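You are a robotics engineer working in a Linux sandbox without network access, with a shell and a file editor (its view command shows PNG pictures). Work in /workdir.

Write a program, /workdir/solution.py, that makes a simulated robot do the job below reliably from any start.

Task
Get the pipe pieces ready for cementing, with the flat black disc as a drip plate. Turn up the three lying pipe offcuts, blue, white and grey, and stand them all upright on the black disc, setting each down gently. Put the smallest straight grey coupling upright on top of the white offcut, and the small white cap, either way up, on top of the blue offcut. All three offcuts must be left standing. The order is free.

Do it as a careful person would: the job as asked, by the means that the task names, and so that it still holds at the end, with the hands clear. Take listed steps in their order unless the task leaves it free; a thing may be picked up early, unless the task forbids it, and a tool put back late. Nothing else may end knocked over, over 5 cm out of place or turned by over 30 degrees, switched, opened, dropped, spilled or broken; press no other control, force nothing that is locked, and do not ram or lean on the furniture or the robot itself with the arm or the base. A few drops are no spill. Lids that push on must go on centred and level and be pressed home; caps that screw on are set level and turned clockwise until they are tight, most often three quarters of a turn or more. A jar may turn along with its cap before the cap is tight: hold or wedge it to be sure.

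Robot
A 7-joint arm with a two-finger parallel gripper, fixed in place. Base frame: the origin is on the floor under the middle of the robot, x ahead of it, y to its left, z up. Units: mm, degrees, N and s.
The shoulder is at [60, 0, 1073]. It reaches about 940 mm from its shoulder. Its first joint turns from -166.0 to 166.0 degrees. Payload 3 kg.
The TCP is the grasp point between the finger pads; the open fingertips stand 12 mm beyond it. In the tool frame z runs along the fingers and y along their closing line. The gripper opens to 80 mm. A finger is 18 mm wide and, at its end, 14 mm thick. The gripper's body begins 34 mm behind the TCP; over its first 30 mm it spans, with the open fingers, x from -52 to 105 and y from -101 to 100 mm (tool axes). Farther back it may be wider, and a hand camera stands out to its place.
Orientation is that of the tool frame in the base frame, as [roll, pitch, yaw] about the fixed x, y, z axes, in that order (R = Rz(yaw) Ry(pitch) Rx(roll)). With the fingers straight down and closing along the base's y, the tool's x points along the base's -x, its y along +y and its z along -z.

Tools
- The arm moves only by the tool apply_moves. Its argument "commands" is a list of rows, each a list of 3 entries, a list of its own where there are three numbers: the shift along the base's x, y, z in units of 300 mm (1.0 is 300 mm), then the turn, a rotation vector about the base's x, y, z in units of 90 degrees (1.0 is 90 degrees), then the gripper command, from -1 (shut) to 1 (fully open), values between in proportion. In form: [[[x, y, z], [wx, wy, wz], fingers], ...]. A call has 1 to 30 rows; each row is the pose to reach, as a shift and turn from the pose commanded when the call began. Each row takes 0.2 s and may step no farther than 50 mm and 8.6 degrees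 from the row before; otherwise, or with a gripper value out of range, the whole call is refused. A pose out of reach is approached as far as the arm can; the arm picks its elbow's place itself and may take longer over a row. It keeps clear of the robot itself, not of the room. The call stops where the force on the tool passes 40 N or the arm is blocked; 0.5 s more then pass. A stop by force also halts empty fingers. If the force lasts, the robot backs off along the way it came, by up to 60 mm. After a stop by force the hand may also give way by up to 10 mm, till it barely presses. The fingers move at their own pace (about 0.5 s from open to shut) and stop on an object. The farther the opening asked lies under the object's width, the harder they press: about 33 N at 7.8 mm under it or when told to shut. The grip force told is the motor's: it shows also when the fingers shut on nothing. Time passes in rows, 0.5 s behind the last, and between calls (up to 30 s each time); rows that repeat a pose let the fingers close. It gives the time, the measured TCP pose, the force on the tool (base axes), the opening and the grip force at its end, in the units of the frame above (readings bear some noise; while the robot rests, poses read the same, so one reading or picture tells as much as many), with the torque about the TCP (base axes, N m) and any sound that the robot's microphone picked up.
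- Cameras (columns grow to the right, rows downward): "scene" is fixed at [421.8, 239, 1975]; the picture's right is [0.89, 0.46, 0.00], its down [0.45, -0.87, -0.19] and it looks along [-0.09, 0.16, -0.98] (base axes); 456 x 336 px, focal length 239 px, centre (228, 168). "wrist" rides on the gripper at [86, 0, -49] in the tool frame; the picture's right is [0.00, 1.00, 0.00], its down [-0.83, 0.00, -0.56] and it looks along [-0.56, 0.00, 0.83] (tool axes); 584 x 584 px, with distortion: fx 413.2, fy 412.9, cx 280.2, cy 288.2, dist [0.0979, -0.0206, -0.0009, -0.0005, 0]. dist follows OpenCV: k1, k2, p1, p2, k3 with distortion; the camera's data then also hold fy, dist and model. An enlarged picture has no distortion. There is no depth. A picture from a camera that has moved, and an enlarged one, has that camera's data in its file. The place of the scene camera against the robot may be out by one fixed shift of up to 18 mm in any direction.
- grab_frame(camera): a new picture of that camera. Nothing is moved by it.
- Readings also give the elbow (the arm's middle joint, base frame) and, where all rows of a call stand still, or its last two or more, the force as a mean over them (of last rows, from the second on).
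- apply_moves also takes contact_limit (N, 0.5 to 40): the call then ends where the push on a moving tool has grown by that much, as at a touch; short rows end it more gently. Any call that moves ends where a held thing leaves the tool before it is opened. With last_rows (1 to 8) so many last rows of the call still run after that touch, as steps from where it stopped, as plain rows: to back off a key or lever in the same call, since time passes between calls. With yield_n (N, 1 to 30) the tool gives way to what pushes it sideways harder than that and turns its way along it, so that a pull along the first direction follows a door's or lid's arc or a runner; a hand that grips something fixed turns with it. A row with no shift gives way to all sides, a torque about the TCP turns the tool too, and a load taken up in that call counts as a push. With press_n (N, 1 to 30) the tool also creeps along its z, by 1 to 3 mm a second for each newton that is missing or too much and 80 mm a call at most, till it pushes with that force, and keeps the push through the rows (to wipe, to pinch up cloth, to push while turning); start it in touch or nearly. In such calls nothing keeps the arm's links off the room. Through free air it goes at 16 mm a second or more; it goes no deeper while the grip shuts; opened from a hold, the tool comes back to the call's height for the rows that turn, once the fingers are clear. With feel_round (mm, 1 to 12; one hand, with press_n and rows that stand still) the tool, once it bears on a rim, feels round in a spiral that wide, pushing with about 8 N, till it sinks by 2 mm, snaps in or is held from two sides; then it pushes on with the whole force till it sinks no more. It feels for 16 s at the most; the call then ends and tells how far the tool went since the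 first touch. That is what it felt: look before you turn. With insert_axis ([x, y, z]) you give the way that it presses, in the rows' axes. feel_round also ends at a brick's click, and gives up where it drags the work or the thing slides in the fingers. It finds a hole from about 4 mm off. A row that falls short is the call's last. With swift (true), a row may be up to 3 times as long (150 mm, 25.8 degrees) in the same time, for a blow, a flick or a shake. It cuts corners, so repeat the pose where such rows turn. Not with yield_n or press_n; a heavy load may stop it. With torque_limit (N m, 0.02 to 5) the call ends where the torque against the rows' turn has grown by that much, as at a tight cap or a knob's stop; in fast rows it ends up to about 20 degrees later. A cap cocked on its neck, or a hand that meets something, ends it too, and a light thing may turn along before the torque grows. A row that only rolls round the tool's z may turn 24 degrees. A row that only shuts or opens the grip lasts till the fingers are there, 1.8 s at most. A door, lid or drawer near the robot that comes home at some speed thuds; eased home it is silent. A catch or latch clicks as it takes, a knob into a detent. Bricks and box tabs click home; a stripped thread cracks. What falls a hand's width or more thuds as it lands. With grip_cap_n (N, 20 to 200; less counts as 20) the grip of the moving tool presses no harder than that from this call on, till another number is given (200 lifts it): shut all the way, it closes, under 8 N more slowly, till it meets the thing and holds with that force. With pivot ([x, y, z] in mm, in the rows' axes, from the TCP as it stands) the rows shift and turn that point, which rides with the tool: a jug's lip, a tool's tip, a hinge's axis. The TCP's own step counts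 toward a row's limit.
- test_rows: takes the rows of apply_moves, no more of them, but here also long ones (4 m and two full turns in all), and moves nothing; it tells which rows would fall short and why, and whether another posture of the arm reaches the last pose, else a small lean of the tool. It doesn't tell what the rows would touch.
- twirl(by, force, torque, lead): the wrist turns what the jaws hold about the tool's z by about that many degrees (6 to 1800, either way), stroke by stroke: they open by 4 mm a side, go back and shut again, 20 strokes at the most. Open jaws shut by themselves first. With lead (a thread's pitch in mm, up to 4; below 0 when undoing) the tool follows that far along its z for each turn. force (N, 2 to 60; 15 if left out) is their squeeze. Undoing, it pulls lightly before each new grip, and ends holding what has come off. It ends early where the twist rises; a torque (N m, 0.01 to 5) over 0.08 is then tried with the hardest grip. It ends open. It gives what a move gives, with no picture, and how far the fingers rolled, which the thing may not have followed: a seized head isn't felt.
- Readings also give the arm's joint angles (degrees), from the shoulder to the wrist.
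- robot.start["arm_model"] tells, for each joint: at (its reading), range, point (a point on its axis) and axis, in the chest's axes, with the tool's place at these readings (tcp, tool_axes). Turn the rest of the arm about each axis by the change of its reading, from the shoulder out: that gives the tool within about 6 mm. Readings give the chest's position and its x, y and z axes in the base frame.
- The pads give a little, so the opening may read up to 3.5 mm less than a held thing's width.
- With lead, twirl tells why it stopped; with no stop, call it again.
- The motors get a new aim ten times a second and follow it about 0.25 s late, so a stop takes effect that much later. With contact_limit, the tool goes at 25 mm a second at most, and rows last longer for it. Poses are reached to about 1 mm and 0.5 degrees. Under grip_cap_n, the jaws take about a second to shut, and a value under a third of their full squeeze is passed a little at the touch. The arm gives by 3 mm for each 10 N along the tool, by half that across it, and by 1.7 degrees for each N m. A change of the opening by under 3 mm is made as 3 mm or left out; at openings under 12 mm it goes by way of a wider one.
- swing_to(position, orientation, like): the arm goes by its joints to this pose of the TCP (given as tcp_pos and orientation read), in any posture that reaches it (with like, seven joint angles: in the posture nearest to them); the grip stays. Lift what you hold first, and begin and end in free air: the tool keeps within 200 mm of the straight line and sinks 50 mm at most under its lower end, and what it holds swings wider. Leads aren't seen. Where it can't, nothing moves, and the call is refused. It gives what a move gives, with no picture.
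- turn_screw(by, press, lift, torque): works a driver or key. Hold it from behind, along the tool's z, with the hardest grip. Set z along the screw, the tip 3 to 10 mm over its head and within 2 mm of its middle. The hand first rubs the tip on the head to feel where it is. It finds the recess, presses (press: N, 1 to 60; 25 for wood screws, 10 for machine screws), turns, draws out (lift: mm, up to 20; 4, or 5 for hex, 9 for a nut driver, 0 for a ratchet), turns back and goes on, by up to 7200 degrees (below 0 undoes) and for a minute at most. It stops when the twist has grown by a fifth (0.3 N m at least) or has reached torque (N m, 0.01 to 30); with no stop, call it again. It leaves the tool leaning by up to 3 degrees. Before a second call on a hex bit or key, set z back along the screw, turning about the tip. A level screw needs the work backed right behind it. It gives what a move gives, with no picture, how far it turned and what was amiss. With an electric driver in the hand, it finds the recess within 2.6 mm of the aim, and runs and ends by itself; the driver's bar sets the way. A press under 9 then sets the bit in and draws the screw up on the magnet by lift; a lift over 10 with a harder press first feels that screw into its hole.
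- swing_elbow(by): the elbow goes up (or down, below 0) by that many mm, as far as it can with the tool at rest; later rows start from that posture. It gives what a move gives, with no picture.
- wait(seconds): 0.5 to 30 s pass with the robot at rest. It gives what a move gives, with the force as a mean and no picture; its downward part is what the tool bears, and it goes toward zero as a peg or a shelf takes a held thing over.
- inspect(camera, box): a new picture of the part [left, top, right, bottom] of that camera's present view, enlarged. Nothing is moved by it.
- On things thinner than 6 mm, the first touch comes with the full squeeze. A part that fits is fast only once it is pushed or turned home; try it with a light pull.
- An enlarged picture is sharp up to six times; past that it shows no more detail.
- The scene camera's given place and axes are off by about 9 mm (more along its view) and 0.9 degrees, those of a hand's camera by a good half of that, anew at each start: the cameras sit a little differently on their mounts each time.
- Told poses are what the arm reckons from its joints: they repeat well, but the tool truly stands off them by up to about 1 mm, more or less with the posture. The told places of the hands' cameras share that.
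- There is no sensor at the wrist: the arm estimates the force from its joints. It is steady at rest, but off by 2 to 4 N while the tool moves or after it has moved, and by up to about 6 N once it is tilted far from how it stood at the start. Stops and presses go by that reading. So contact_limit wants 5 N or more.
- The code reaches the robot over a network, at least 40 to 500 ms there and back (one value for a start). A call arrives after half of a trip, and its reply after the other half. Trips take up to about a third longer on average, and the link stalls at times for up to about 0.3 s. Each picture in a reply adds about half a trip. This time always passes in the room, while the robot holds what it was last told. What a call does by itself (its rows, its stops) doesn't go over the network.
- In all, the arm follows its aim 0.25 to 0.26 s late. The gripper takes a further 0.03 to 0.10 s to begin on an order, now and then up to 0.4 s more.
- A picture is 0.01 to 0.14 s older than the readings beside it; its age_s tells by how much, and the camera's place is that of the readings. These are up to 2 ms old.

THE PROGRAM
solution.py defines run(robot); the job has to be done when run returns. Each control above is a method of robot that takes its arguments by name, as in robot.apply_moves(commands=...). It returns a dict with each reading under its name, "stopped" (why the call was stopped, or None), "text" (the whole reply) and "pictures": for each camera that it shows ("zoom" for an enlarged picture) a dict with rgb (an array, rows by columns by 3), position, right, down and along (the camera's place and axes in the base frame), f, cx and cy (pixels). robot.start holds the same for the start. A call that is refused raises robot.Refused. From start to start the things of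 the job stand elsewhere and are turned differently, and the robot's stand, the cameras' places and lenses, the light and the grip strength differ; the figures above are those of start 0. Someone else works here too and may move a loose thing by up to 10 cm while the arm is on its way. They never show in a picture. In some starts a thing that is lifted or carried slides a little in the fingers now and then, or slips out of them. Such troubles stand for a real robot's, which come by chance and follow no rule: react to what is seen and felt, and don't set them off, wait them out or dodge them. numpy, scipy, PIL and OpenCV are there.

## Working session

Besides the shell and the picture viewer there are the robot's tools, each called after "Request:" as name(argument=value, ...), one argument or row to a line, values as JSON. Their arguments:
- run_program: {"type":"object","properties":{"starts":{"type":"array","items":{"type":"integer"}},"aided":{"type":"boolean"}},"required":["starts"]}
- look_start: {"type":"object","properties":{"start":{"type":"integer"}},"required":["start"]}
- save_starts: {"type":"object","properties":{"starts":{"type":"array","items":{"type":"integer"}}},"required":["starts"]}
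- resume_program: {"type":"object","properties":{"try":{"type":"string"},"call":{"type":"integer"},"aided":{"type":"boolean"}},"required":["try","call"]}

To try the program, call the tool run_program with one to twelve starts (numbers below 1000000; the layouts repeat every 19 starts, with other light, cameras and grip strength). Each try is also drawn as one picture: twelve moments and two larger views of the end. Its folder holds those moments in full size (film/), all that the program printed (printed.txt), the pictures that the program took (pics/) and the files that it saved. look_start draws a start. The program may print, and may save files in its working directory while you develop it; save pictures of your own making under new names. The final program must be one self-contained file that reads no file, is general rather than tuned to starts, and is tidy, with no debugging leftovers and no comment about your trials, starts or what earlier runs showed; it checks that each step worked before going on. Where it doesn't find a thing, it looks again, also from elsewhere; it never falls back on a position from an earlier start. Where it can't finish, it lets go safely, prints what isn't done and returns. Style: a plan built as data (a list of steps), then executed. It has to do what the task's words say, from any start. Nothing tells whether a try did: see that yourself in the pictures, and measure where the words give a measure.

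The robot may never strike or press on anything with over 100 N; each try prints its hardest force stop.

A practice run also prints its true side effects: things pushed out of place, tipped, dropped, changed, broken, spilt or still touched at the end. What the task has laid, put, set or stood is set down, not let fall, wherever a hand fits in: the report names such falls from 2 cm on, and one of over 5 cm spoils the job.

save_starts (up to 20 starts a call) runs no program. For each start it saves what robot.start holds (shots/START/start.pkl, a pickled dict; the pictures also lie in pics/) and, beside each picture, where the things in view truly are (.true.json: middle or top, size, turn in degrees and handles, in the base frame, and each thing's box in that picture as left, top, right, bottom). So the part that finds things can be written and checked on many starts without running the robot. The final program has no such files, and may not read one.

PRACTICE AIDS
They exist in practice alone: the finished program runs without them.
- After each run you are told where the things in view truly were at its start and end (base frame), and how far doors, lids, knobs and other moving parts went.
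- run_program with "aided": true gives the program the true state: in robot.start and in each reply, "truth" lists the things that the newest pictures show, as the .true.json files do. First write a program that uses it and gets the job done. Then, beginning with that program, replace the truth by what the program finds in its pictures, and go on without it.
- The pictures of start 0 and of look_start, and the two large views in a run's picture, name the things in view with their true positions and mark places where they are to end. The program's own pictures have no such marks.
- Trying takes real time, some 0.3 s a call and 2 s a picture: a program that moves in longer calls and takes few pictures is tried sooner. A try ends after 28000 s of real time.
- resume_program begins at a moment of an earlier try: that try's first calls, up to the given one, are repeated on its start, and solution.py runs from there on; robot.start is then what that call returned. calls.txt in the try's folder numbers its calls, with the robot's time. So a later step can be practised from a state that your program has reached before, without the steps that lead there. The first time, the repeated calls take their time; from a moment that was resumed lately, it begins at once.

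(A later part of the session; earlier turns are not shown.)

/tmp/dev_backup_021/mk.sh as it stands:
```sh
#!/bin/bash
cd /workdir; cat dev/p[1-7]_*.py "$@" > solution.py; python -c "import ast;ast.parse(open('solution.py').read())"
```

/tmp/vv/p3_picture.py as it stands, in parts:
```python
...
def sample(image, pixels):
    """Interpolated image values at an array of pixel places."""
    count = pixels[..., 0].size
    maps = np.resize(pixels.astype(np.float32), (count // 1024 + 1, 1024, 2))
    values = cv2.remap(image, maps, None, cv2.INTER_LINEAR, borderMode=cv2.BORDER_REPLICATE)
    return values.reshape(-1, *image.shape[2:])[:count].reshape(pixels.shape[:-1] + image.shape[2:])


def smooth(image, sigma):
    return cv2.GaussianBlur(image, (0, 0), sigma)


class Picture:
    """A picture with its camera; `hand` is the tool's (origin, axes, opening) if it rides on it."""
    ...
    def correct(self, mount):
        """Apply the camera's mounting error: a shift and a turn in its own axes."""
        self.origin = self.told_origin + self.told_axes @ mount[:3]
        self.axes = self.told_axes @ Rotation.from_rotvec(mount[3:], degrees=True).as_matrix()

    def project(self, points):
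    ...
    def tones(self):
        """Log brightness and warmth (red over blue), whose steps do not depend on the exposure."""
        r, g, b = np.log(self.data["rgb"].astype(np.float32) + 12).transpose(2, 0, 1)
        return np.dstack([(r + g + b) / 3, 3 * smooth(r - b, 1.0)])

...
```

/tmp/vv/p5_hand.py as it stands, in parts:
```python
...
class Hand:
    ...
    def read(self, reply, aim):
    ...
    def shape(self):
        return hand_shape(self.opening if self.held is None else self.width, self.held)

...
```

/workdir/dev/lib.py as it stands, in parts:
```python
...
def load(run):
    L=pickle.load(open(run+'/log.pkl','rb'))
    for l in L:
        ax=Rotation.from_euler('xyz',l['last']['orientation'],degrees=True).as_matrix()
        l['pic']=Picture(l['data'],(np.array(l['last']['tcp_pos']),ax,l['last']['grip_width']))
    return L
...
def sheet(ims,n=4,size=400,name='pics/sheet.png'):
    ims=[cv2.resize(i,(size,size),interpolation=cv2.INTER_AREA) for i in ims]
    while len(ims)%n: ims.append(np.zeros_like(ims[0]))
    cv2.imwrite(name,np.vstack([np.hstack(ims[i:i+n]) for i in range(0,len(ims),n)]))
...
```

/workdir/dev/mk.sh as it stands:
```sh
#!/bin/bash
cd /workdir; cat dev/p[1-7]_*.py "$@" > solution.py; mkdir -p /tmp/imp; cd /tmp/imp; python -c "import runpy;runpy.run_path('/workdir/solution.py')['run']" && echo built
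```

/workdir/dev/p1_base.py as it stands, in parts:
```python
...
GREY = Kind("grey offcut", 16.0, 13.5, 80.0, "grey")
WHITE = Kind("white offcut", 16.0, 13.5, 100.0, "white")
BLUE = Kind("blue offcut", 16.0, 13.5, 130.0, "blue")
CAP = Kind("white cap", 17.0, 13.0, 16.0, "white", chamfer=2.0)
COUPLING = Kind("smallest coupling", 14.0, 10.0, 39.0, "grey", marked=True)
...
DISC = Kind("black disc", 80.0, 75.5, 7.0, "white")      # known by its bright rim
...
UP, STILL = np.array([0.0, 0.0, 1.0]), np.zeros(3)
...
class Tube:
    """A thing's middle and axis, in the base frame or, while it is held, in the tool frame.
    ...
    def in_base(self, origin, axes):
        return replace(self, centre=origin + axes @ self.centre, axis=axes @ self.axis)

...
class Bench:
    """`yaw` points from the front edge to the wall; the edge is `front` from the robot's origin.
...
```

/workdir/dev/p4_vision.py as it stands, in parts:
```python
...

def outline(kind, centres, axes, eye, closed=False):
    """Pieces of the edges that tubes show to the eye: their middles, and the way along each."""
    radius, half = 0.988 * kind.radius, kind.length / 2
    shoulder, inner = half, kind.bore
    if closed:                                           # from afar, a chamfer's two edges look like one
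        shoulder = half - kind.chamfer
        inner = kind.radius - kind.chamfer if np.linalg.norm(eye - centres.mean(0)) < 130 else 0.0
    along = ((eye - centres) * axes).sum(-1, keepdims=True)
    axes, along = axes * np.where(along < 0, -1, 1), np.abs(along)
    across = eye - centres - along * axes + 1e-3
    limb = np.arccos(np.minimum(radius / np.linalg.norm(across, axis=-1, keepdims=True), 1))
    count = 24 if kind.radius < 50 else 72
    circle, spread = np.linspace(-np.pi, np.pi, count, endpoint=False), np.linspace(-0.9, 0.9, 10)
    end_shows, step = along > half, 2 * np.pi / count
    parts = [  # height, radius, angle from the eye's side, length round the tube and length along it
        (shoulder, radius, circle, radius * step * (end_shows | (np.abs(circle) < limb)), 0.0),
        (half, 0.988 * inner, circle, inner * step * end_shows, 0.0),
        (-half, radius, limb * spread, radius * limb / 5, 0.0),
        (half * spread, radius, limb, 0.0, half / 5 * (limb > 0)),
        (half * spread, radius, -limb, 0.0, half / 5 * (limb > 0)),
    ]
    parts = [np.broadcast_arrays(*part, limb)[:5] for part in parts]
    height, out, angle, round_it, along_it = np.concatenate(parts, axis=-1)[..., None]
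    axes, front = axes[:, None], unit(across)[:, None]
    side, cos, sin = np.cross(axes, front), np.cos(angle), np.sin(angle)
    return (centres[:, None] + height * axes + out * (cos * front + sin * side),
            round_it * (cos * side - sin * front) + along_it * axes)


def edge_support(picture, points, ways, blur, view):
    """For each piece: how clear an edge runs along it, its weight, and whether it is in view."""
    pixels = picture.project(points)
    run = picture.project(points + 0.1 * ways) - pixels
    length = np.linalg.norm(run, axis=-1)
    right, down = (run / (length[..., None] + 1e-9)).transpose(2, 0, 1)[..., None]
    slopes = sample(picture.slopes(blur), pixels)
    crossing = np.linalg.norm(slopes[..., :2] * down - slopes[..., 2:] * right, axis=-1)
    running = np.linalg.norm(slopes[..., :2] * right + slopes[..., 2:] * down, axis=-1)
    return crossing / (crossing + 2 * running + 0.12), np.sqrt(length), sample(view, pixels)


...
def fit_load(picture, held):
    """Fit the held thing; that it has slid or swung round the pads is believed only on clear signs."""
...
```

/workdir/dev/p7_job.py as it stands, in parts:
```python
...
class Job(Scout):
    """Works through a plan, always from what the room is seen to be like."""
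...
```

```bash
cd /workdir; (timeout 560 python dev/fake.py 0 20 > /tmp/f0.txt 2>&1 &) ; timeout 560 python dev/fake.py 20 20 > /tmp/f1.txt 2>&1; sleep 5; cut -c1-220 /tmp/f0.txt /tmp/f1.txt; ls runs | tail -8; cat dev/spy.py
```

```text
0 OK   calls 209 tests 42 swings 0 minj6 26 cpu 15 [] ['slip grey offcut', 'moved white offcut', 'slip white cap'] {}
1 OK   calls 160 tests 28 swings 0 minj6 25 cpu 8 [] [] {}
2 OK   calls 173 tests 32 swings 0 minj6 17 cpu 11 [] ['moved smallest coupling'] {}
3 OK   calls 174 tests 34 swings 0 minj6 23 cpu 18 [] ['moved smallest coupling', 'rake'] {}
4 OK   calls 157 tests 28 swings 0 minj6 13 cpu 8 [] [] {}
5 OK   calls 170 tests 30 swings 1 minj6 23 cpu 9 [] [] {}
6 OK   calls 167 tests 32 swings 0 minj6 16 cpu 10 [] ['moved blue offcut'] {}
7 OK   calls 187 tests 31 swings 0 minj6 14 cpu 10 [] [] {}
8 OK   calls 153 tests 28 swings 0 minj6 16 cpu 9 [] [] {}
9 OK   calls 174 tests 30 swings 1 minj6 25 cpu 8 [] [] {}
10 OK   calls 175 tests 32 swings 1 minj6 16 cpu 9 [] [] {}
11 OK   calls 171 tests 32 swings 0 minj6 29 cpu 10 [] ['moved smallest coupling'] {}
12 OK   calls 176 tests 33 swings 0 minj6 30 cpu 9 [] ['slip grey offcut'] {}
13 OK   calls 162 tests 28 swings 0 minj6 21 cpu 10 [] [] {}
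14 OK   calls 166 tests 29 swings 0 minj6 21 cpu 9 [] ['moved grey offcut'] {}
15 OK   calls 159 tests 28 swings 0 minj6 23 cpu 9 [] [] {}
16 OK   calls 173 tests 32 swings 0 minj6 30 cpu 11 [] ['moved blue offcut'] {}
17 OK   calls 164 tests 32 swings 0 minj6 18 cpu 10 [] ['moved grey offcut'] {}
18 OK   calls 158 tests 28 swings 0 minj6 31 cpu 9 [] [] {}
19 OK   calls 146 tests 29 swings 0 minj6 26 cpu 9 [] [] {}
20 OK   calls 235 tests 47 swings 0 minj6 27 cpu 25 [] ['slip grey offcut', 'moved smallest coupling', 'rake', 'rake', 'slip white cap'] {}
21 OK   calls 208 tests 37 swings 1 minj6 17 cpu 13 [] ['moved grey offcut'] {}
22 OK   calls 180 tests 33 swings 0 minj6 23 cpu 12 ['hand'] ['moved white cap', 'slip white cap'] {}
23 OK   calls 186 tests 36 swings 1 minj6 13 cpu 11 [] ['moved white offcut', 'rake'] {}
24 OK   calls 162 tests 29 swings 0 minj6 22 cpu 9 [] ['moved white cap'] {}
25 OK   calls 208 tests 38 swings 0 minj6 30 cpu 18 [] ['slip grey offcut', 'moved smallest coupling', 'rake'] {}
26 OK   calls 249 tests 41 swings 0 minj6 13 cpu 25 [] ['moved blue offcut', 'slip grey offcut', 'rake'] {}
27 OK   calls 164 tests 32 swings 0 minj6 16 cpu 10 [] ['moved white offcut'] {}
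28 OK   calls 174 tests 30 swings 1 minj6 25 cpu 8 [] [] {}
29 OK   calls 168 tests 33 swings 1 minj6 24 cpu 9 [] ['moved smallest coupling'] {}
30 OK   calls 190 tests 34 swings 0 minj6 29 cpu 17 [] ['moved smallest coupling', 'rake'] {}
31 OK   calls 159 tests 28 swings 0 minj6 30 cpu 8 [] [] {}
32 OK   calls 197 tests 36 swings 0 minj6 20 cpu 14 [] ['slip white offcut', 'moved smallest coupling'] {}
33 OK   calls 176 tests 34 swings 1 minj6 25 cpu 10 [] ['moved blue offcut'] {}
34 OK   calls 200 tests 37 swings 0 minj6 19 cpu 55 [] ['slip blue offcut', 'slip blue offcut'] {}
35 OK   calls 169 tests 30 swings 1 minj6 30 cpu 9 [] ['moved white cap'] {}
36 OK   calls 175 tests 32 swings 0 minj6 17 cpu 10 [] ['moved smallest coupling'] {}
37 OK   calls 187 tests 34 swings 0 minj6 32 cpu 12 [] ['moved white offcut', 'rake'] {}
38 OK   calls 163 tests 29 swings 0 minj6 17 cpu 10 [] ['moved blue offcut'] {}
39 OK   calls 166 tests 32 swings 0 minj6 11 cpu 9 [] ['moved blue offcut'] {}
041_start503
042_start506
042_start507
042_start508
042_start509
042_start510
042_start511
043_start506


# ---- development hook: logs only, the job never sees the truth
import pickle, time, traceback
_NAMES={(32,100):WHITE,(32,80):GREY,(32,130):BLUE,(34,16):CAP,(28,39):COUPLING,(33,46):MIDDLE_COUPLING,(40,56):LARGE_COUPLING,(150,6):DISC}
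LIMIT=1800
CALLS=open('moves.txt','w',buffering=1)
def say(*a): print(*a,file=CALLS)
def pk(t): return (t.kind.name,t.centre,t.axis)
class Spy:
    def __init__(s,robot): s.r=robot; s.start=robot.start; s.Refused=robot.Refused; s.truth={}; s.note(robot.start); s.log=[]; s.tag=[]; s.t=0
    def note(s,r):
        for t in r.get('truth',[]):
            k='size' in t and _NAMES.get((int(t['size'][0]),int(t['size'][2])))
            if k:
                o=s.truth.get(k.name); h=getattr(s,'__dict__').get('job') and s.job.hand.held
                if o and np.linalg.norm(np.array(o['centre'])-t['centre'])>4 and not (h and h.kind==k): say('  TRUTH moved',k.name,o['centre'],'->',t['centre'],t['tilt'])
                s.truth[k.name]=t
            if t['name']=='parts tray':
                o=s.truth.get('tray')
                if o and np.linalg.norm(np.array(o['centre'])-t['centre'])>4: say('  TRUTH moved tray',o['centre'],'->',t['centre'])
                s.truth['tray']=t
    def __getattr__(s,n):
        def f(**k):
            if s.t>LIMIT: raise RuntimeError('practice time limit')
            r=getattr(s.r,n)(**k)
            if n=='test_rows':
                if 'would fall short' in r: say('   TEST',r['text'][:300].replace('\n',' '))
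                return r
            s.note(r)
            if n=='grab_frame':
                j=s.job; say(f'  PIC {len(s.log)}','/'.join(s.tag))
                s.log.append(dict(data=r['pictures']['wrist'],last=s.last,truth=dict(s.truth),held=j.hand.held and pk(j.hand.held),tag='/'.join(s.tag),mount=j.hand.mount,
                                  room=dict(tubes=[pk(t) for t in j.room.tubes.values()],doubtful=[k.name for k in j.room.doubtful],bench=j.room.bench.__dict__,tray=j.room.tray and j.room.tray.__dict__,warmth=j.room.warmth),sights=[]))
            else:
                s.last={a:r[a] for a in ('tcp_pos','orientation','grip_width','joint angles')}; s.t=r['time_s']
                if n!='wait': say('    ',r['time_s'],len(k['commands']) if 'commands' in k else n,r['tcp_pos'],r['orientation'],r['force'],r['grip_width'],np.round(r['joint angles']).astype(int).tolist(),r['stopped'] or '',[(a,r[a]) for a in r if a not in ('stopped','text','time_s','tcp_pos','orientation','force','ft_torque','grip_width','grip_force','joint angles','elbow',"joints allow a turn about the tool's z of",'chest position','chest axes','truth','pictures','mean force')] or '')
            return r
        return f
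def _tagged(name):
    inner=getattr(Job,name)
    def f(s,*a,**k):
        spy=s.hand.robot; label=name+''.join(' '+x.name for x in a if isinstance(x,Kind))+''.join(' '+x.thing.name for x in a if isinstance(x,Step))
        spy.tag.append(label); say('>',spy.t,'/'.join(spy.tag))
        try:
            r=inner(s,*a,**k)
            if name in ('choose_grip','choose_askew_grip'): say('  GRIP',r and (r[0],r[1][0].round()))
            if name in ('read_way_up','find') and a[0]==COUPLING: say('  WAY',s.room.tubes[COUPLING].way,s.room.tubes[COUPLING].axis.round(2),{x:spy.truth.get(COUPLING.name,{}).get(x) for x in ('tilt','yaw')})
            if name=='choose_blocker': say('  BLOCKER',r and r.name)
            if name=='choose_rake': say('  RAKE',r[0][0].round(),r[1].round(),r[2:])
            if name=='calibrate': say('  MOUNT',s.hand.mount.round(2))
            if name=='survey': say('  ROOM',s.room.bench,s.room.tray,{k.name:t.centre.round(1).tolist() for k,t in s.room.tubes.items()},len(s.room.elbows),s.room.span,s.room.warmth)
            return r
        except Trouble as e:
            say('  TROUBLE',e); raise
        finally: spy.tag.pop()
    setattr(Job,name,f)
for _n in ('survey','calibrate','find','choose_grip','choose_blocker','let_go','read_way_up','rake','choose_rake','pick','set_down','put_aside','recover'): _tagged(_n)
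_refit,_fit_load,_solve,_sight,_colour=refit,fit_load,solve_mount,Job.sight,has_its_colour
LAST={}
def refit(*a): LAST['fit']=_refit(*a); LAST['col']=None; return LAST['fit']
def has_its_colour(*a): LAST['col']=bool(_colour(*a)); return LAST['col']
def _err(tube):
    t=SPY.truth.get(tube.kind.name)
    return '' if t is None else f"err {(tube.centre-t['centre']).round(1)} tilt {np.degrees(np.arccos(np.clip(tube.axis[2],-1,1))):.0f}/{t['tilt']}"
def sight(s,picture,tube,reach,strict=False):
    r=_sight(s,picture,tube,reach,strict); f=LAST['fit']; SPY.log[-1]['sights'].append(pk(f.tube))
    say(f"  SIGHT {tube.kind.name} {'strict' if strict else 'loose'} {'YES' if r else 'no' if r is False else 'unseen'} s={f.support:.2f} e={f.ends:.2f} sh={f.share:.2f} col={LAST['col']} shift={(f.tube.centre-tube.centre).round(1)}",_err(f.tube)); return r
Job.sight=sight
def fit_load(picture,held):
    f=_fit_load(picture,held); b=f.tube.in_base(*picture.hand[:2]); SPY.log[-1]['sights'].append(pk(b))
    say(f"  LOAD {held.kind.name} s={f.support:.2f} change={(f.tube.centre-held.centre).round(1)} {np.degrees(np.arccos(min(1,f.tube.axis@held.axis))):.1f}",_err(b)); return f
_marks=print_side
def print_side(*a):
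    r=_marks(*a); say('  MARKS',r); return r
def solve_mount(*a):
    r=_solve(*a); say('  SOLVE',r[0].round(2),r[1].round(1),round(r[2],2)); return r
_run=run
def run(robot):
    global SPY
    SPY=spy=Spy(robot); init=Job.__init__
    def keep(s,*a): spy.job=s; s.hand=Hand(spy); init(s,*a)
    Job.__init__=keep
    try: _run(spy)
    finally:
        say('END',spy.t); print('robot time',spy.t,'pictures',len(spy.log)); pickle.dump(spy.log,open('log.pkl','wb'))
```

```bash
cd /workdir; cat runs/042_start506/printed.txt; tail -30 runs/042_start506/calls.txt | cut -c1-200; cat dev/probe_near.py | head -30
```

```text
Trying again: the fingers did not close on the white cap.
Trying again: found no way to take the white cap.
Trying again: found no way to take the white cap.
Trying again: found no way to take the white cap.
Trying again: found no way to take the white cap.
Trying again: found no way to take the white cap.
Trying again: found no way to take the white cap.
Trying again: found no way to take the white cap.
Trying again: found no way to take the white cap.
Trying again: found no way to take the white cap.
Trying again: found no way to take the white cap.
Trying again: found no way to take the white cap.
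Not done: the white cap is not seen standing on the blue offcut.
230 356.5 s wait
231 356.6 s grab_frame
232 359.7 s test_rows
233 360.9 s apply_moves
234 362.0 s wait
235 362.2 s grab_frame
236 365.4 s test_rows
237 366.6 s apply_moves
238 367.7 s wait
239 367.8 s grab_frame
240 371.0 s test_rows
241 372.2 s apply_moves
242 373.4 s wait
243 373.5 s grab_frame
244 376.7 s test_rows
245 377.9 s apply_moves
246 379.0 s wait
247 379.1 s grab_frame
248 382.5 s test_rows
249 383.7 s apply_moves
250 384.8 s wait
251 384.9 s grab_frame
252 388.3 s test_rows
253 389.5 s apply_moves
254 390.6 s wait
255 390.8 s grab_frame
256 393.9 s test_rows
257 397.5 s apply_moves
258 398.6 s wait
259 398.8 s grab_frame
# dev only: what does the arm reach close to its base?
def run(robot):
    job=Job(robot,PLAN); hand=job.hand; arm=job.planner.arm
    def free(poses):
        j=np.tile([0.0,-10,0,150,0,25,0],(len(poses),1)); j[:,6]=-poses[:,3]
        for _ in range(60):
            c,e=arm.step(j,poses); j=j+c
        return j
    hand.follow([hand.pose,posed(np.array([450.,-100,1100]),0,0)])
    hand.follow([hand.pose,posed(np.array([450.,-100,1000]),0,-10)])
    for z in (872,940):
        for tilt in (0,8,16,25,35,45):
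            row=[]
            for r in (300,320,340,360,380,400):
                p=posed(arm.shoulder*(1,1,0)+r*heading(-14.)+z*UP,-14,tilt); q=free(p[None])[0]
                t=robot.test_rows(commands=hand.rows(sampled([hand.pose,p],400.,40.)[1:]))
                row.append(f"{'X' if 'would fall short' in t else 'ok'} {q[3]:.0f}/{q[5]:.0f}")
                if 'would fall short' in t and r in (300,360) and tilt in (0,25): print('   ',t['text'][:260].replace('\n',' '))
            print(z,tilt,' | '.join(row))
```

```bash
cd /workdir; cat > dev/res3.py <<'E'
# dev only: resume with everything but the cap in place (needs spy.py, aided)
_fb=find_bench
def find_bench(pictures,near=None): return Bench(0.0,386.0) if near is None else _fb(pictures,near)
_survey2=Job.survey
def survey(s):
    _survey2(s); room=s.room
    for k,c in ((GREY,(709,-313,907)),(WHITE,(679,-256,917)),(BLUE,(647,-325,932)),(COUPLING,(680,-256,987))):
        room.tubes[k]=Tube(k,np.array(c,float),UP,int(k==COUPLING))
    room.tubes.setdefault(DISC,Tube(DISC,np.array([684.,-300.,863.5]),UP))
Job.survey=survey
E
dev/mk.sh dev/spy.py dev/res3.py
```

```text
built
```

Request:
resume_program(
  try="042_start506",
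  call=231,
  aided=true,
)

```text
start 506: the program ran to its end; ended at 574 s after 132 calls; force stops 0; side effects: none; picture: runs/044_start506/film.png
truly, at the start (base frame, mm): pipe offcut middle [510.0, -110.0, 875.0], turned -90.0 degrees; reactor disc middle [684.0, -300.0, 863.0], turned 41.0 degrees; pipe coupling middle [581.0, 351.0, 884.0], turned 179.0 degrees; pipe offcut middle [520.0, -280.0, 875.0], turned -90.0 degrees; pipe offcut middle [495.0, -450.0, 875.0], turned -90.0 degrees; end cap middle [425.0, 19.0, 868.0], turned 79.0 degrees; small parts bin middle [875.0, -100.0, 1230.0], turned -180.0 degrees
truly, at the end (base frame, mm): pipe offcut middle [679.0, -256.0, 917.0], turned -53.0 degrees; reactor disc middle [684.0, -300.0, 863.0], turned 41.0 degrees; pipe coupling middle [680.0, -256.0, 987.0], turned 84.0 degrees; pipe offcut middle [709.0, -313.0, 907.0], turned -11.0 degrees; pipe offcut middle [647.0, -325.0, 932.0], turned 0.0 degrees; end cap middle [645.0, -322.0, 1005.0], turned 51.0 degrees; small parts bin middle [875.0, -100.0, 1230.0], turned -180.0 degrees
Trying again: the white cap met something as it was drawn.
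Trying again: found no way to take the white cap.
robot time 573.9 pictures 26
```

```bash
cd /workdir; grep -v '^    ' runs/044_start506/moves.txt | cut -c1-220 | tail -90
```

```text
  PIC 7 survey/find white cap
  SIGHT white cap strict YES s=0.71 e=0.58 sh=1.00 col=True shift=[ 0.4 -1.2  0. ] err [ 2.9 -3.8  0. ] tilt 0/0
> 401.1 survey/calibrate
  PIC 8 survey/calibrate
  SOLVE [ 0.   -0.05  8.89 -0.    0.    0.  ] [412.3  90.  868.6] 1.11
  PIC 9 survey/calibrate
  SOLVE [ 0.31  3.26  8.37 -0.04  0.03  0.  ] [415.   87.8 868.5] 1.05
  PIC 10 survey/calibrate
  SOLVE [ 0.33  3.46  8.4  -0.01  0.07  0.01] [415.2  87.9 868.3] 1.05
  PIC 11 survey/calibrate
  SOLVE [ 0.42  3.45  8.5  -0.    0.06  0.01] [415.2  88.  868.3] 1.06
  MOUNT [ 0.42  3.45  8.5  -0.    0.06  0.01]
  ROOM Bench(yaw=np.float64(-0.19999999999999485), front=np.float64(380.0), top=860.0, doubt=10.0, low_from=np.float64(12.940202725405015)) Tray(centre=array([620.31649721, 218.77622693, 860.        ]), yaw=np.float64(2.
> 423.4 find white cap
  PIC 12 find white cap
  SIGHT white cap strict YES s=0.69 e=0.67 sh=1.00 col=True shift=[-0.2  0.1  0. ] err [ 0.  -0.9  0. ] tilt 0/0
> 448.8 choose_grip white cap white cap
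  GRIP None
> 448.8 choose_blocker white cap
  BLOCKER None
> 448.8 rake white cap
> 448.8 rake white cap/choose_rake
  RAKE [405. 135. 882.  12.   0.  -8.] [-6. 28.  0.] (True, 80.0)
  PIC 13 rake white cap
  SIGHT white cap loose YES s=0.61 e=0.55 sh=1.00 col=True shift=[0.5 0.3 0. ] err [ 0.5 -0.6  0. ] tilt 0/0
  TROUBLE the white cap met something as it was drawn
> 465.5 recover
> 467.1 find white cap
  PIC 14 find white cap
  SIGHT white cap strict YES s=0.69 e=0.67 sh=1.00 col=True shift=[-1.   2.6  0. ] err [ 0.5 -1.   0. ] tilt 0/0
> 470.6 choose_grip white cap white cap
  GRIP None
> 470.6 choose_blocker white cap
  BLOCKER None
> 470.6 rake white cap
> 470.6 rake white cap/choose_rake
  RAKE [405. 138. 882.  12.   0.  -8.] [-6. 28.  0.] (True, 80.0)
  PIC 15 rake white cap
  SIGHT white cap loose YES s=0.61 e=0.54 sh=1.00 col=True shift=[-0.2 -0.   0. ] err [ 0.3 -1.   0. ] tilt 0/0
  TRUTH moved white cap [414.0, 92.0, 868.0] -> [411.0, 109.0, 870.0] 8
> 491.1 find white cap
  PIC 16 find white cap
  SIGHT white cap strict YES s=0.69 e=0.68 sh=1.00 col=True shift=[ 3.1 -9.4  0. ] err [ 0.4 -1.   0. ] tilt 0/0
> 494.4 choose_grip white cap white cap
  GRIP None
> 494.4 choose_blocker white cap
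  BLOCKER None
> 494.4 rake white cap
> 494.4 rake white cap/choose_rake
  RAKE [410. 147. 887.   3.   0. -20.] [  3. -63.   0.] (False, 0.0)
  PIC 17 rake white cap
  SIGHT white cap loose YES s=0.62 e=0.59 sh=1.00 col=True shift=[ 0.5 -0.7  0. ] err [ 0.9 -1.7  0. ] tilt 0/0
  TRUTH moved white cap [411.0, 111.0, 868.0] -> [414.0, 65.0, 868.0] 0
> 517.0 find white cap
  PIC 18 find white cap
  SIGHT white cap strict YES s=0.73 e=0.56 sh=1.00 col=True shift=[-1.2 18.3  0. ] err [-0.1 -1.4  0. ] tilt 0/0
> 525.3 choose_grip white cap white cap
  GRIP None
> 525.3 choose_blocker white cap
  BLOCKER None
> 525.3 rake white cap
> 525.3 rake white cap/choose_rake
  TROUBLE found no way to take the white cap
  TROUBLE found no way to take the white cap
> 525.3 recover
> 525.3 find white cap
  PIC 19 find white cap
  SIGHT white cap strict YES s=0.71 e=0.70 sh=1.00 col=True shift=[-0.   0.3  0. ] err [-0.1 -1.1  0. ] tilt 0/0
> 532.3 choose_grip white cap white cap
  GRIP (Grip(lean=8, depth=np.float64(0.36422526646056674), opening=48.0, askew=False), array([414.,  65., 876.,   3.,   8.,   0.]))
> 532.3 pick white cap
  PIC 20 pick white cap
  SIGHT white cap loose YES s=0.59 e=0.44 sh=1.00 col=True shift=[ 0.3 -0.2  0. ] err [ 0.2 -1.2  0. ] tilt 0/0
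> 544.0 set_down blue offcut
  PIC 21 set_down blue offcut
  LOAD white cap s=0.52 change=[-4.5 -1.2  3.3] 2.2 err [ 5.2 -0.8 -2.6] tilt 2/0
  PIC 22 set_down blue offcut
  SIGHT blue offcut loose YES s=0.74 e=0.58 sh=1.00 col=True shift=[ 0.5 -0.2  0. ] err [ 0.5 -0.2  0. ] tilt 0/178
  LOAD white cap s=0.51 change=[ 0.4 -0.3 -0.1] 0.3 err [ 3.  -3.4 -2.5] tilt 0/2
  PIC 23 set_down blue offcut
  LOAD white cap s=0.52 change=[0.1 0.  0.1] 0.0 err [ 3.2 -3.7 -2.9] tilt 0/2
  PIC 24 set_down blue offcut
  SIGHT white cap strict YES s=0.61 e=0.56 sh=1.00 col=True shift=[-2.1  1.3  0. ] err [ 0.4 -1.9  0. ] tilt 0/2
> 569.0 find white cap
  PIC 25 find white cap
  SIGHT white cap strict YES s=0.67 e=0.64 sh=1.00 col=True shift=[-3.4  2.1  0. ] err [-0.9 -1.1  0. ] tilt 0/2
  SIGHT smallest coupling strict YES s=0.62 e=0.63 sh=1.00 col=True shift=[-0.5 -2.1  0. ] err [-0.5 -2.1  0. ] tilt 0/2
  SIGHT grey offcut strict YES s=0.63 e=0.60 sh=0.89 col=True shift=[-0.5 -1.9  0. ] err [-0.5 -1.9  0. ] tilt 0/178
  SIGHT black disc strict YES s=0.78 e=0.78 sh=0.73 col=True shift=[0.7 0.8 0. ] err [ 0.6 -1.5  0.5] tilt 0/0
END 573.9
```

View /workdir/runs/044_start506/film.png

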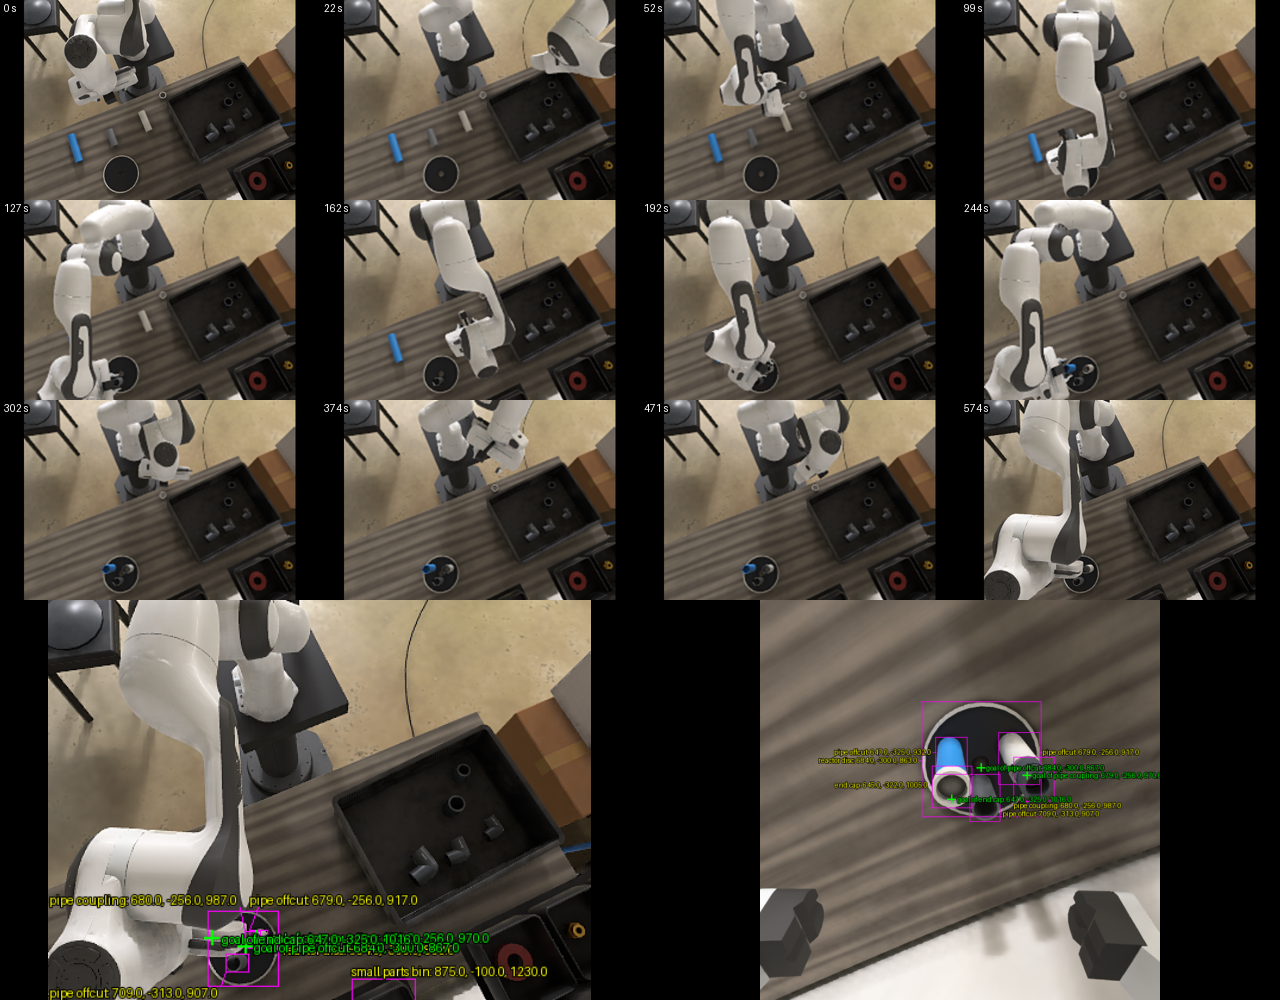

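```bash
cd /workdir; cat /tmp/sh.py; python /tmp/sh.py runs/044_start506 20 21 22 23 24 25; cat dev/t_capload.py dev/t_capreg.py dev/t_loads.py | head -120
```

```text
import sys,cv2,numpy as np
d=sys.argv[1]; ims=[]
for i in sys.argv[2:]:
    im=cv2.imread(f'{d}/pics/{int(i):03d}_wrist.png'); im=cv2.resize(im,(320,320),interpolation=cv2.INTER_AREA); cv2.putText(im,i,(5,20),0,0.7,(0,255,255),2); ims.append(im)
while len(ims)%5: ims.append(np.zeros_like(ims[0]))
cv2.imwrite('/workdir/pics/sheet.png',np.vstack([np.hstack(ims[i:i+5]) for i in range(0,len(ims),5)]))
"""held cap with wrong priors: closed end (run 041) and open end (others)"""
import os; os.environ['OMP_NUM_THREADS']=os.environ['OPENBLAS_NUM_THREADS']='1'
exec(open('/workdir/dev/lib.py').read()); cv2.setNumThreads(1)
for f in sys.argv[2:]: exec(open(f).read())
for run in sys.argv[1].split(','):
  for i,l in enumerate(load('runs/'+run)):
    if not (l['held'] and l['held'][0]==CAP.name and CAP.name in l['truth']): continue
    p=l['pic']; p.correct(l['mount']); o,ax,_=p.hand; tr=l['truth'][CAP.name]
    if min(tr['tilt'],180-tr['tilt'])>3: continue
    t=Tube(CAP,np.array(tr['centre'],float),UP); fw=np.cross(ax[:,1],UP); row=[]
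    for d in (Z,3*UP,6*UP,-3*UP,4*fw,-4*fw,-6*ax[:,2]):
        f=fit_load(p,replace(t,centre=t.centre+d).in_tool(o,ax)); b=f.tube.in_base(o,ax); e=b.centre-t.centre
        row.append(f'{f.support:.2f}/{np.hypot(*e[:2]):.1f},{e[2]:+.0f},{np.degrees(np.arccos(min(1,abs(b.axis[2])))):.0f}')
    print(run[-3:],i,'  '.join(row),flush=True)
"""python dev/t_capreg.py part parts: true and false cap candidates in logged pictures"""
import os; os.environ['OMP_NUM_THREADS']=os.environ['OPENBLAS_NUM_THREADS']='1'
exec(open('/workdir/dev/lib.py').read()); cv2.setNumThreads(1)
part,parts=map(int,sys.argv[1:3]); OUT=[]
for run in sorted(glob.glob('/workdir/runs/03[2-6]_start*'))[part::parts]:
    try: L=load(run)
    except Exception: continue
    r=next((l['room'] for l in L[::-1] if l['room']['tray']),None)
    if r is None: continue
    room=Room(Bench(**r['bench'])); room.tray=Tray(**r['tray']); room.warmth=r['warmth']
    for i,l in enumerate(L):
        if l['held'] or CAP.name not in l['truth'] and i>8 or (i>8 and i%3) or i>150: continue
        p=l['pic']; p.correct(l['mount']); tr=L[max(i,8)]['truth'][CAP.name]
        hiding=[] if i<8 else [Tube(KINDS_BY_NAME[n],c,a) for n,c,a in l['room']['tubes'] if n not in (CAP.name,DISC.name)]
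        for f in candidates([p],(CAP,),room,hiding):
            if f.clear:
                blank=end_is_closed(p,f.tube,p.view_past(hiding))
                OUT.append((run[-12:],i,apart(f.tube.centre,tr['centre'])<16 and f.tube.upright==(tr['tilt']<45 or tr['tilt']>135),bool(f.tube.upright),bool(blank),round(float(f.support),2),pk if 0 else (f.tube.centre,f.tube.axis)))
pickle.dump(OUT,open(f'/tmp/capreg{part}.pkl','wb'))
"""python dev/t_loads.py part parts [variant.py]: replay logged carries through fit_load"""
import os; os.environ['OMP_NUM_THREADS']=os.environ['OPENBLAS_NUM_THREADS']='1'
exec(open('/workdir/dev/lib.py').read()); cv2.setNumThreads(1)
part,parts=map(int,sys.argv[1:3]); NOTE=['']; TRUE=[0]; CUR=[0]
for f in sys.argv[3:]: exec(open(f).read())
C=pickle.load(open('/tmp/loads.pkl','rb'))[part::parts]; t0=time.process_time(); E=[]
for c in C:
    k=KINDS_BY_NAME[c['kind']]; held=Tube(k,*c['prior'])
    for s in c['pics']:
        p=Picture(s['data'],s['hand']); p.correct(s['mount']); t=s['truth']
        before=np.linalg.norm(held.in_base(*s['hand'][:2]).centre-t['centre'])
        if before>45: continue
        TRUE[0]=np.array(t['centre']); CUR[0]=s['name']; f=fit_load(p,held)
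        if f.support>0.4: held=replace(f.tube,centre=np.clip(f.tube.centre,(-99,-2,-99),(99,2,99)))
        b=held.in_base(*s['hand'][:2]); e=np.linalg.norm(b.centre-t['centre']); dt=np.degrees(np.arccos(min(1,abs(b.axis[2]))))-min(t['tilt'],180-t['tilt'])
        E.append((e,before,abs(dt)))
        if e>4 or abs(dt)>4.5 or before>6: print(s['name'],k.name[:8],f'lean {np.degrees(np.arctan2(-held.axis[0],-held.axis[2])):.0f} before {before:.1f} after {e:.1f} dt {dt:.0f} s={f.support:.2f}',NOTE[0],'BAD' if e>4 or abs(dt)>4.5 else '')
E=np.array(E); print('n',len(E),'median',np.median(E[:,0]).round(2),'>3',(E[:,0]>3).sum(),'>4',(E[:,0]>4).sum(),'>8',(E[:,0]>8).sum(),'dt>3',(E[:,2]>3).sum(),'cpu',round(time.process_time()-t0))[ WARN:0@0.013] global loadsave.cpp:275 findDecoder imread_('runs/044_start506/pics/020_wrist.png'): can't open/read file: check file path/integrity
Traceback (most recent call last):
  File "/tmp/sh.py", line 4, in <module>
    im=cv2.imread(f'{d}/pics/{int(i):03d}_wrist.png'); im=cv2.resize(im,(320,320),interpolation=cv2.INTER_AREA); cv2.putText(im,i,(5,20),0,0.7,(0,255,255),2); ims.append(im)
                                                          ~~~~~~~~~~^^^^^^^^^^^^^^^^^^^^^^^^^^^^^^^^^^^^^^^^^^^
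cv2.error: OpenCV(4.12.0) /io/opencv/modules/imgproc/src/resize.cpp:4208: error: (-215:Assertion failed) !ssize.empty() in function 'resize'
```

```bash
cd /workdir; cat dev/lib.py; cat > /tmp/c44.py <<'E'
exec(open('/workdir/dev/lib.py').read())
L=load('runs/044_start506')
ims=[]
for i in (21,22,23):
    l=L[i]; p=l['pic']; p.correct(l['mount']); tr=l['truth'][CAP.name]
    im=np.ascontiguousarray(p.data['rgb'][...,::-1]); S=2
    im=cv2.resize(im,None,fx=S,fy=S,interpolation=cv2.INTER_CUBIC)
    n,c,a=[s for s in l['sights'] if s[0]==CAP.name][-1]
    for (cc,aa),col in (((c,a),(0,0,255)),((np.array(tr['centre'],float),UP),(0,255,0))):
        pts,w=outline(CAP,cc[None],aa[None],p.origin)
        for q,ww in zip(p.project(pts)[0],w[0]):
            if np.abs(ww).sum()>0: cv2.circle(im,tuple(((q+.5)*S).astype(int).tolist()),2,col,-1)
    u=(p.project(np.array(tr['centre'],float)[None])[0]*S).astype(int)
    x0=max(u[0]-250,0); y0=min(max(u[1]-250,0),im.shape[0]-500)
    ims.append(im[y0:y0+500,x0:x0+500]); print(l['held'],p.hand[2])
cv2.imwrite('/workdir/pics/sheet.png',np.hstack(ims))
E
python /tmp/c44.py
```

```text
import pickle,glob,time,sys
for f in sorted(glob.glob('/workdir/dev/p[1-4]_*.py')): exec(open(f).read())
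KINDS_BY_NAME={k.name:k for k in (GREY,WHITE,BLUE,CAP,COUPLING,MIDDLE_COUPLING,LARGE_COUPLING,DISC)}
def true_tube(kind,t):
    c=np.array(t['centre'],float)
    if t['tilt']<45 or t['tilt']>135: return Tube(kind,c,UP)
    return Tube(kind,c,heading(np.array(t['yaw']+90.0)))
def load(run):
    L=pickle.load(open(run+'/log.pkl','rb'))
    for l in L:
        ax=Rotation.from_euler('xyz',l['last']['orientation'],degrees=True).as_matrix()
        l['pic']=Picture(l['data'],(np.array(l['last']['tcp_pos']),ax,l['last']['grip_width']))
    return L
def draw(pic,tubes,scale=1):
    im=cv2.resize(pic.data['rgb'][...,::-1].copy(),None,fx=scale,fy=scale,interpolation=cv2.INTER_CUBIC)
    for t in tubes:
        p,w=outline(t.kind,t.centre[None],t.axis[None],pic.origin)
        for a,b in zip(p[0],w[0]):
            if np.linalg.norm(b)>0:
                u,v=((pic.project(np.array([a-.25*b,a+.25*b]))+.5)*scale-.5)
                cv2.line(im,tuple((u*16).astype(int)),tuple((v*16).astype(int)),(0,255,0),1,cv2.LINE_AA,4)
    return im
def sheet(ims,n=4,size=400,name='pics/sheet.png'):
    ims=[cv2.resize(i,(size,size),interpolation=cv2.INTER_AREA) for i in ims]
    while len(ims)%n: ims.append(np.zeros_like(ims[0]))
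    cv2.imwrite(name,np.vstack([np.hstack(ims[i:i+n]) for i in range(0,len(ims),n)]))
np.set_printoptions(precision=2,suppress=True,linewidth=170)
Z=np.zeros(3)
def calibrated(run):
    L=load(run); S=[]
    for l in L:
        if l['tag']!='calib': continue
        p=l['pic']; t=true_tube(CAP,l['truth'][CAP.name])
        f=fit_tube(p,t,[(16*a,Z) for a in np.eye(3)],p.open_view).tube
        S.append((p,(f.centre-p.origin)@p.axes))
    m,c,e=solve_mount(S,868.)
    for l in L: l['pic'].correct(m)
    return L
def truths(l): return {k:true_tube(k,l['truth'][n]) for n,k in KINDS_BY_NAME.items() if n in l['truth']}
def load_plain(run,opening=80.0):
    """pictures of an unaided run, by their number"""
    import json; from PIL import Image
    P={}
    for f in sorted(glob.glob(run+'/pics/*_wrist.json')):
        d=json.load(open(f)); d['rgb']=np.array(Image.open(f[:-4]+'png').convert('RGB'))
        cam=Rotation.from_matrix(np.c_[d['right'],d['down'],d['along']]).as_matrix()
        lk=unit(CAMERA_LOOK); inner=np.c_[[0,1,0],np.cross(lk,[0,1,0]),lk]
        ax=cam@inner.T
        P[int(f.split('/')[-1][:3])]=Picture(d,(np.array(d['position'])-ax@CAMERA_PLACE,ax,opening))
    return P
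('white cap', array([1.02, 0.  , 7.53]), array([-0.14,  0.  , -0.99])) 32.7
('white cap', array([-3.49, -1.17, 10.8 ]), array([-0.11, -0.  , -0.99])) 32.7
('white cap', array([-3.13, -1.45, 10.66]), array([-0.11,  0.  , -0.99])) 32.7
```

View /workdir/pics/sheet.png

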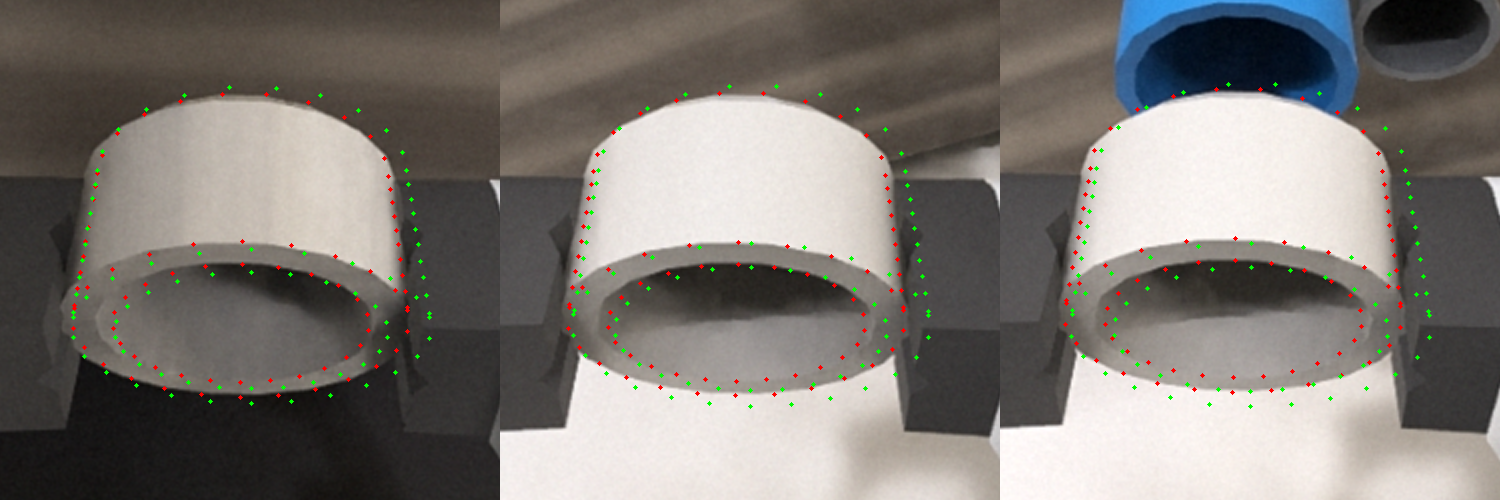

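```bash
cd /workdir; cat dev/mk_loads.py; ls -la /tmp/loads.pkl; cat > /tmp/capm.py <<'E'
import os; os.environ['OMP_NUM_THREADS']=os.environ['OPENBLAS_NUM_THREADS']='1'
exec(open('/workdir/dev/lib.py').read()); cv2.setNumThreads(1)
C=[c for c in pickle.load(open('/tmp/loads.pkl','rb')) if c['kind']==CAP.name]
print(len(C))
# mean radial edge profile of the top rim at the true pose
rs=np.arange(11,19.1,0.25); acc=[]
for c in C:
  for s in c['pics'][:1]:
    p=Picture(s['data'],s['hand']); p.correct(s['mount']); t=s['truth']
    if t['tilt']>3: continue
    held=Tube(CAP,*c['prior']); f=fit_load(p,held); b=f.tube.in_base(*s['hand'][:2])
    if np.linalg.norm(b.centre-t['centre'])>3 or f.support<.5: continue
    side=p.hand[1][:,1]; row=[]
    for sg in (1,-1):
        pts=b.top+sg*rs[:,None]*side
        v=sample(smooth(p.tones[...,0],.7),p.project(pts)); g=np.abs(np.gradient(v))
        row+= [rs[np.argmax(g*(rs<15))], rs[np.argmax(g*(rs>15.5))]]
    acc.append([(row[0]+row[2])/2,(row[1]+row[3])/2,f.support,*(b.centre-t['centre'])@p.axes])
acc=np.array(acc); print(acc); print(np.median(acc,0))
E
python /tmp/capm.py | tail -40
```

```text
exec(open('/workdir/dev/lib.py').read())
C=[]
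for run in sorted(glob.glob('/workdir/runs/0[1-9]*_start*')):
    n=int(run.split('/')[-1][:3])
    if n<19: continue
    try: L=pickle.load(open(run+'/log.pkl','rb'))
    except Exception: continue
    chain=None
    for i,l in enumerate(L):
        if not l.get('held'):
            chain=None; continue
        if not l['tag'].split('/')[-1].startswith('set_down') or l['held'][0] not in l['truth']: continue
        if chain is None or chain['kind']!=l['held'][0]:
            chain=dict(kind=l['held'][0],prior=l['held'][1:],pics=[]); C.append(chain)
        ax=Rotation.from_euler('xyz',l['last']['orientation'],degrees=True).as_matrix()
        chain['pics'].append(dict(name=f'{run[-12:-9]}:{run[-3:]}:{i}',data=l['data'],hand=(np.array(l['last']['tcp_pos']),ax,l['last']['grip_width']),mount=l['mount'],truth=l['truth'][l['held'][0]]))
pickle.dump(C,open('/tmp/loads.pkl','wb')); print(len(C),sum(len(c['pics']) for c in C))
-rw-r--r-- 1 agent agent 819262147 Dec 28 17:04 /tmp/loads.pkl
41
[[11.5  17.12  0.53 -0.15  0.2  -0.06]
 [12.25 16.62  0.52  0.16 -1.24  0.48]
 [12.25 16.    0.53 -0.53 -0.87 -0.2 ]
 [12.25 17.88  0.52 -0.38 -0.36  0.3 ]
 [12.75 17.88  0.52  0.41 -0.79 -0.23]
 [11.5  17.75  0.56 -1.37 -1.21 -1.36]
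 [12.5  18.25  0.54 -0.77 -0.36 -0.16]
 [12.   16.38  0.55 -0.58 -1.19  0.2 ]
 [12.62 17.5   0.5  -0.52 -0.5   0.44]
 [12.12 17.5   0.53  0.73 -0.67 -0.35]
 [13.5  16.12  0.51 -0.17 -0.34  0.68]
 [11.5  17.12  0.52 -0.15 -0.01 -0.5 ]
 [12.38 17.12  0.5  -0.35 -0.32  0.09]
 [12.12 18.25  0.55  0.25 -0.42  0.98]
 [12.   18.12  0.5  -0.11 -0.86 -0.66]
 [11.   16.25  0.56 -0.03  0.16 -0.95]
 [12.12 17.88  0.53 -0.08  0.7  -0.15]
 [12.12 16.5   0.54 -0.14 -0.14  0.16]
 [12.   17.    0.53 -0.53 -0.83 -0.54]]
[12.12 17.12  0.53 -0.15 -0.42 -0.15]
```

```bash
cd /workdir; cat > /tmp/capv.py <<'E'
import os; os.environ['OMP_NUM_THREADS']=os.environ['OPENBLAS_NUM_THREADS']='1'
exec(open('/workdir/dev/lib.py').read()); cv2.setNumThreads(1)
if not os.path.exists('/tmp/caploads.pkl'):
    C=[c for c in pickle.load(open('/tmp/loads.pkl','rb')) if c['kind']==CAP.name]
    for run in ('runs/041_start503','runs/044_start506'):
        L=load(run); ch=None
        for i,l in enumerate(L):
            if not l['held']: ch=None; continue
            if ch is None: ch=dict(kind=CAP.name,prior=l['held'][1:],pics=[]); C.append(ch)
            ch['pics'].append(dict(name=f'{run[5:8]}:{i}',data=l['data'],hand=l['pic'].hand,mount=l['mount'],truth=l['truth'][CAP.name]))
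    pickle.dump(C,open('/tmp/caploads.pkl','wb'))
C=pickle.load(open('/tmp/caploads.pkl','rb'))
src=open('/workdir/dev/p4_vision.py').read() if 'def outline' in open('/workdir/dev/p4_vision.py').read() else open('/workdir/dev/p3_picture.py').read()
import inspect
for v in sys.argv[1:]:
    bore,far=map(float,v.split(','))
    o=src[src.index('def outline'):src.index('def edge_support')].replace('(-half, radius, limb * spread',f'(-half + {far} * (not closed), radius, limb * spread'); exec(o)
    k=replace(CAP,bore=bore); E=[]; last=[]
    for c in C:
        held=Tube(k,*c['prior'])
        for s in c['pics']:
            p=Picture(s['data'],s['hand']); p.correct(s['mount']); t=s['truth']
            if np.linalg.norm(held.in_base(*s['hand'][:2]).centre-t['centre'])>45: continue
            f=fit_load(p,held)
            if f.support>0.4: held=replace(f.tube,centre=np.clip(f.tube.centre,(-99,-2,-99),(99,2,99)))
            b=held.in_base(*s['hand'][:2]); e=b.centre-t['centre']; E.append((np.hypot(*e[:2]),abs(e[2]),f.support,e@p.axes[:,2]))
            if s['name'].startswith('044'): last.append(np.round(E[-1],2))
    E=np.array(E); print(v,len(E),'mean',E.mean(0).round(3),'>2',(E[:,0]>2).sum(),'>3',(E[:,0]>3).sum(),last,flush=True)
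E
python /tmp/capv.py 13,0; (python /tmp/capv.py 13.5,0 14,0 13,1 &) ; python /tmp/capv.py 13.5,1 13.5,2 14,1; sleep 5
```

```text
13,0 125 mean [0.84 0.6  0.5  0.1 ] >2 3 >3 3 [array([5.22, 2.64, 0.52, 5.38]), array([4.52, 2.45, 0.51, 4.65]), array([4.89, 2.94, 0.52, 5.21])]
13.5,0 125 mean [0.72 0.78 0.56 0.72] >2 3 >3 2 [array([2.62, 1.58, 0.49, 2.65]), array([3.13, 1.81, 0.51, 3.16]), array([3.71, 1.45, 0.44, 3.22])]
13.5,1 125 mean [0.72 0.7  0.56 0.63] >2 3 >3 1 [array([2.15, 1.32, 0.58, 2.06]), array([2.15, 1.31, 0.58, 1.96]), array([3.59, 1.53, 0.44, 3.19])]
13.5,2 125 mean [0.7  0.66 0.56 0.55] >2 0 >3 0 [array([1.48, 0.86, 0.59, 0.77]), array([1.57, 0.71, 0.58, 0.45]), array([1.93, 1.4 , 0.57, 1.64])]
14,0 125 mean [0.81 1.63 0.47 1.41] >2 3 >3 3 [array([4.99, 2.59, 0.53, 5.12]), array([4.56, 2.52, 0.54, 4.72]), array([4.92, 2.93, 0.54, 5.23])]
Still running in the background as job /tmp/bash_jobs.1000/9a1e03ef933d (pid 13246).
```

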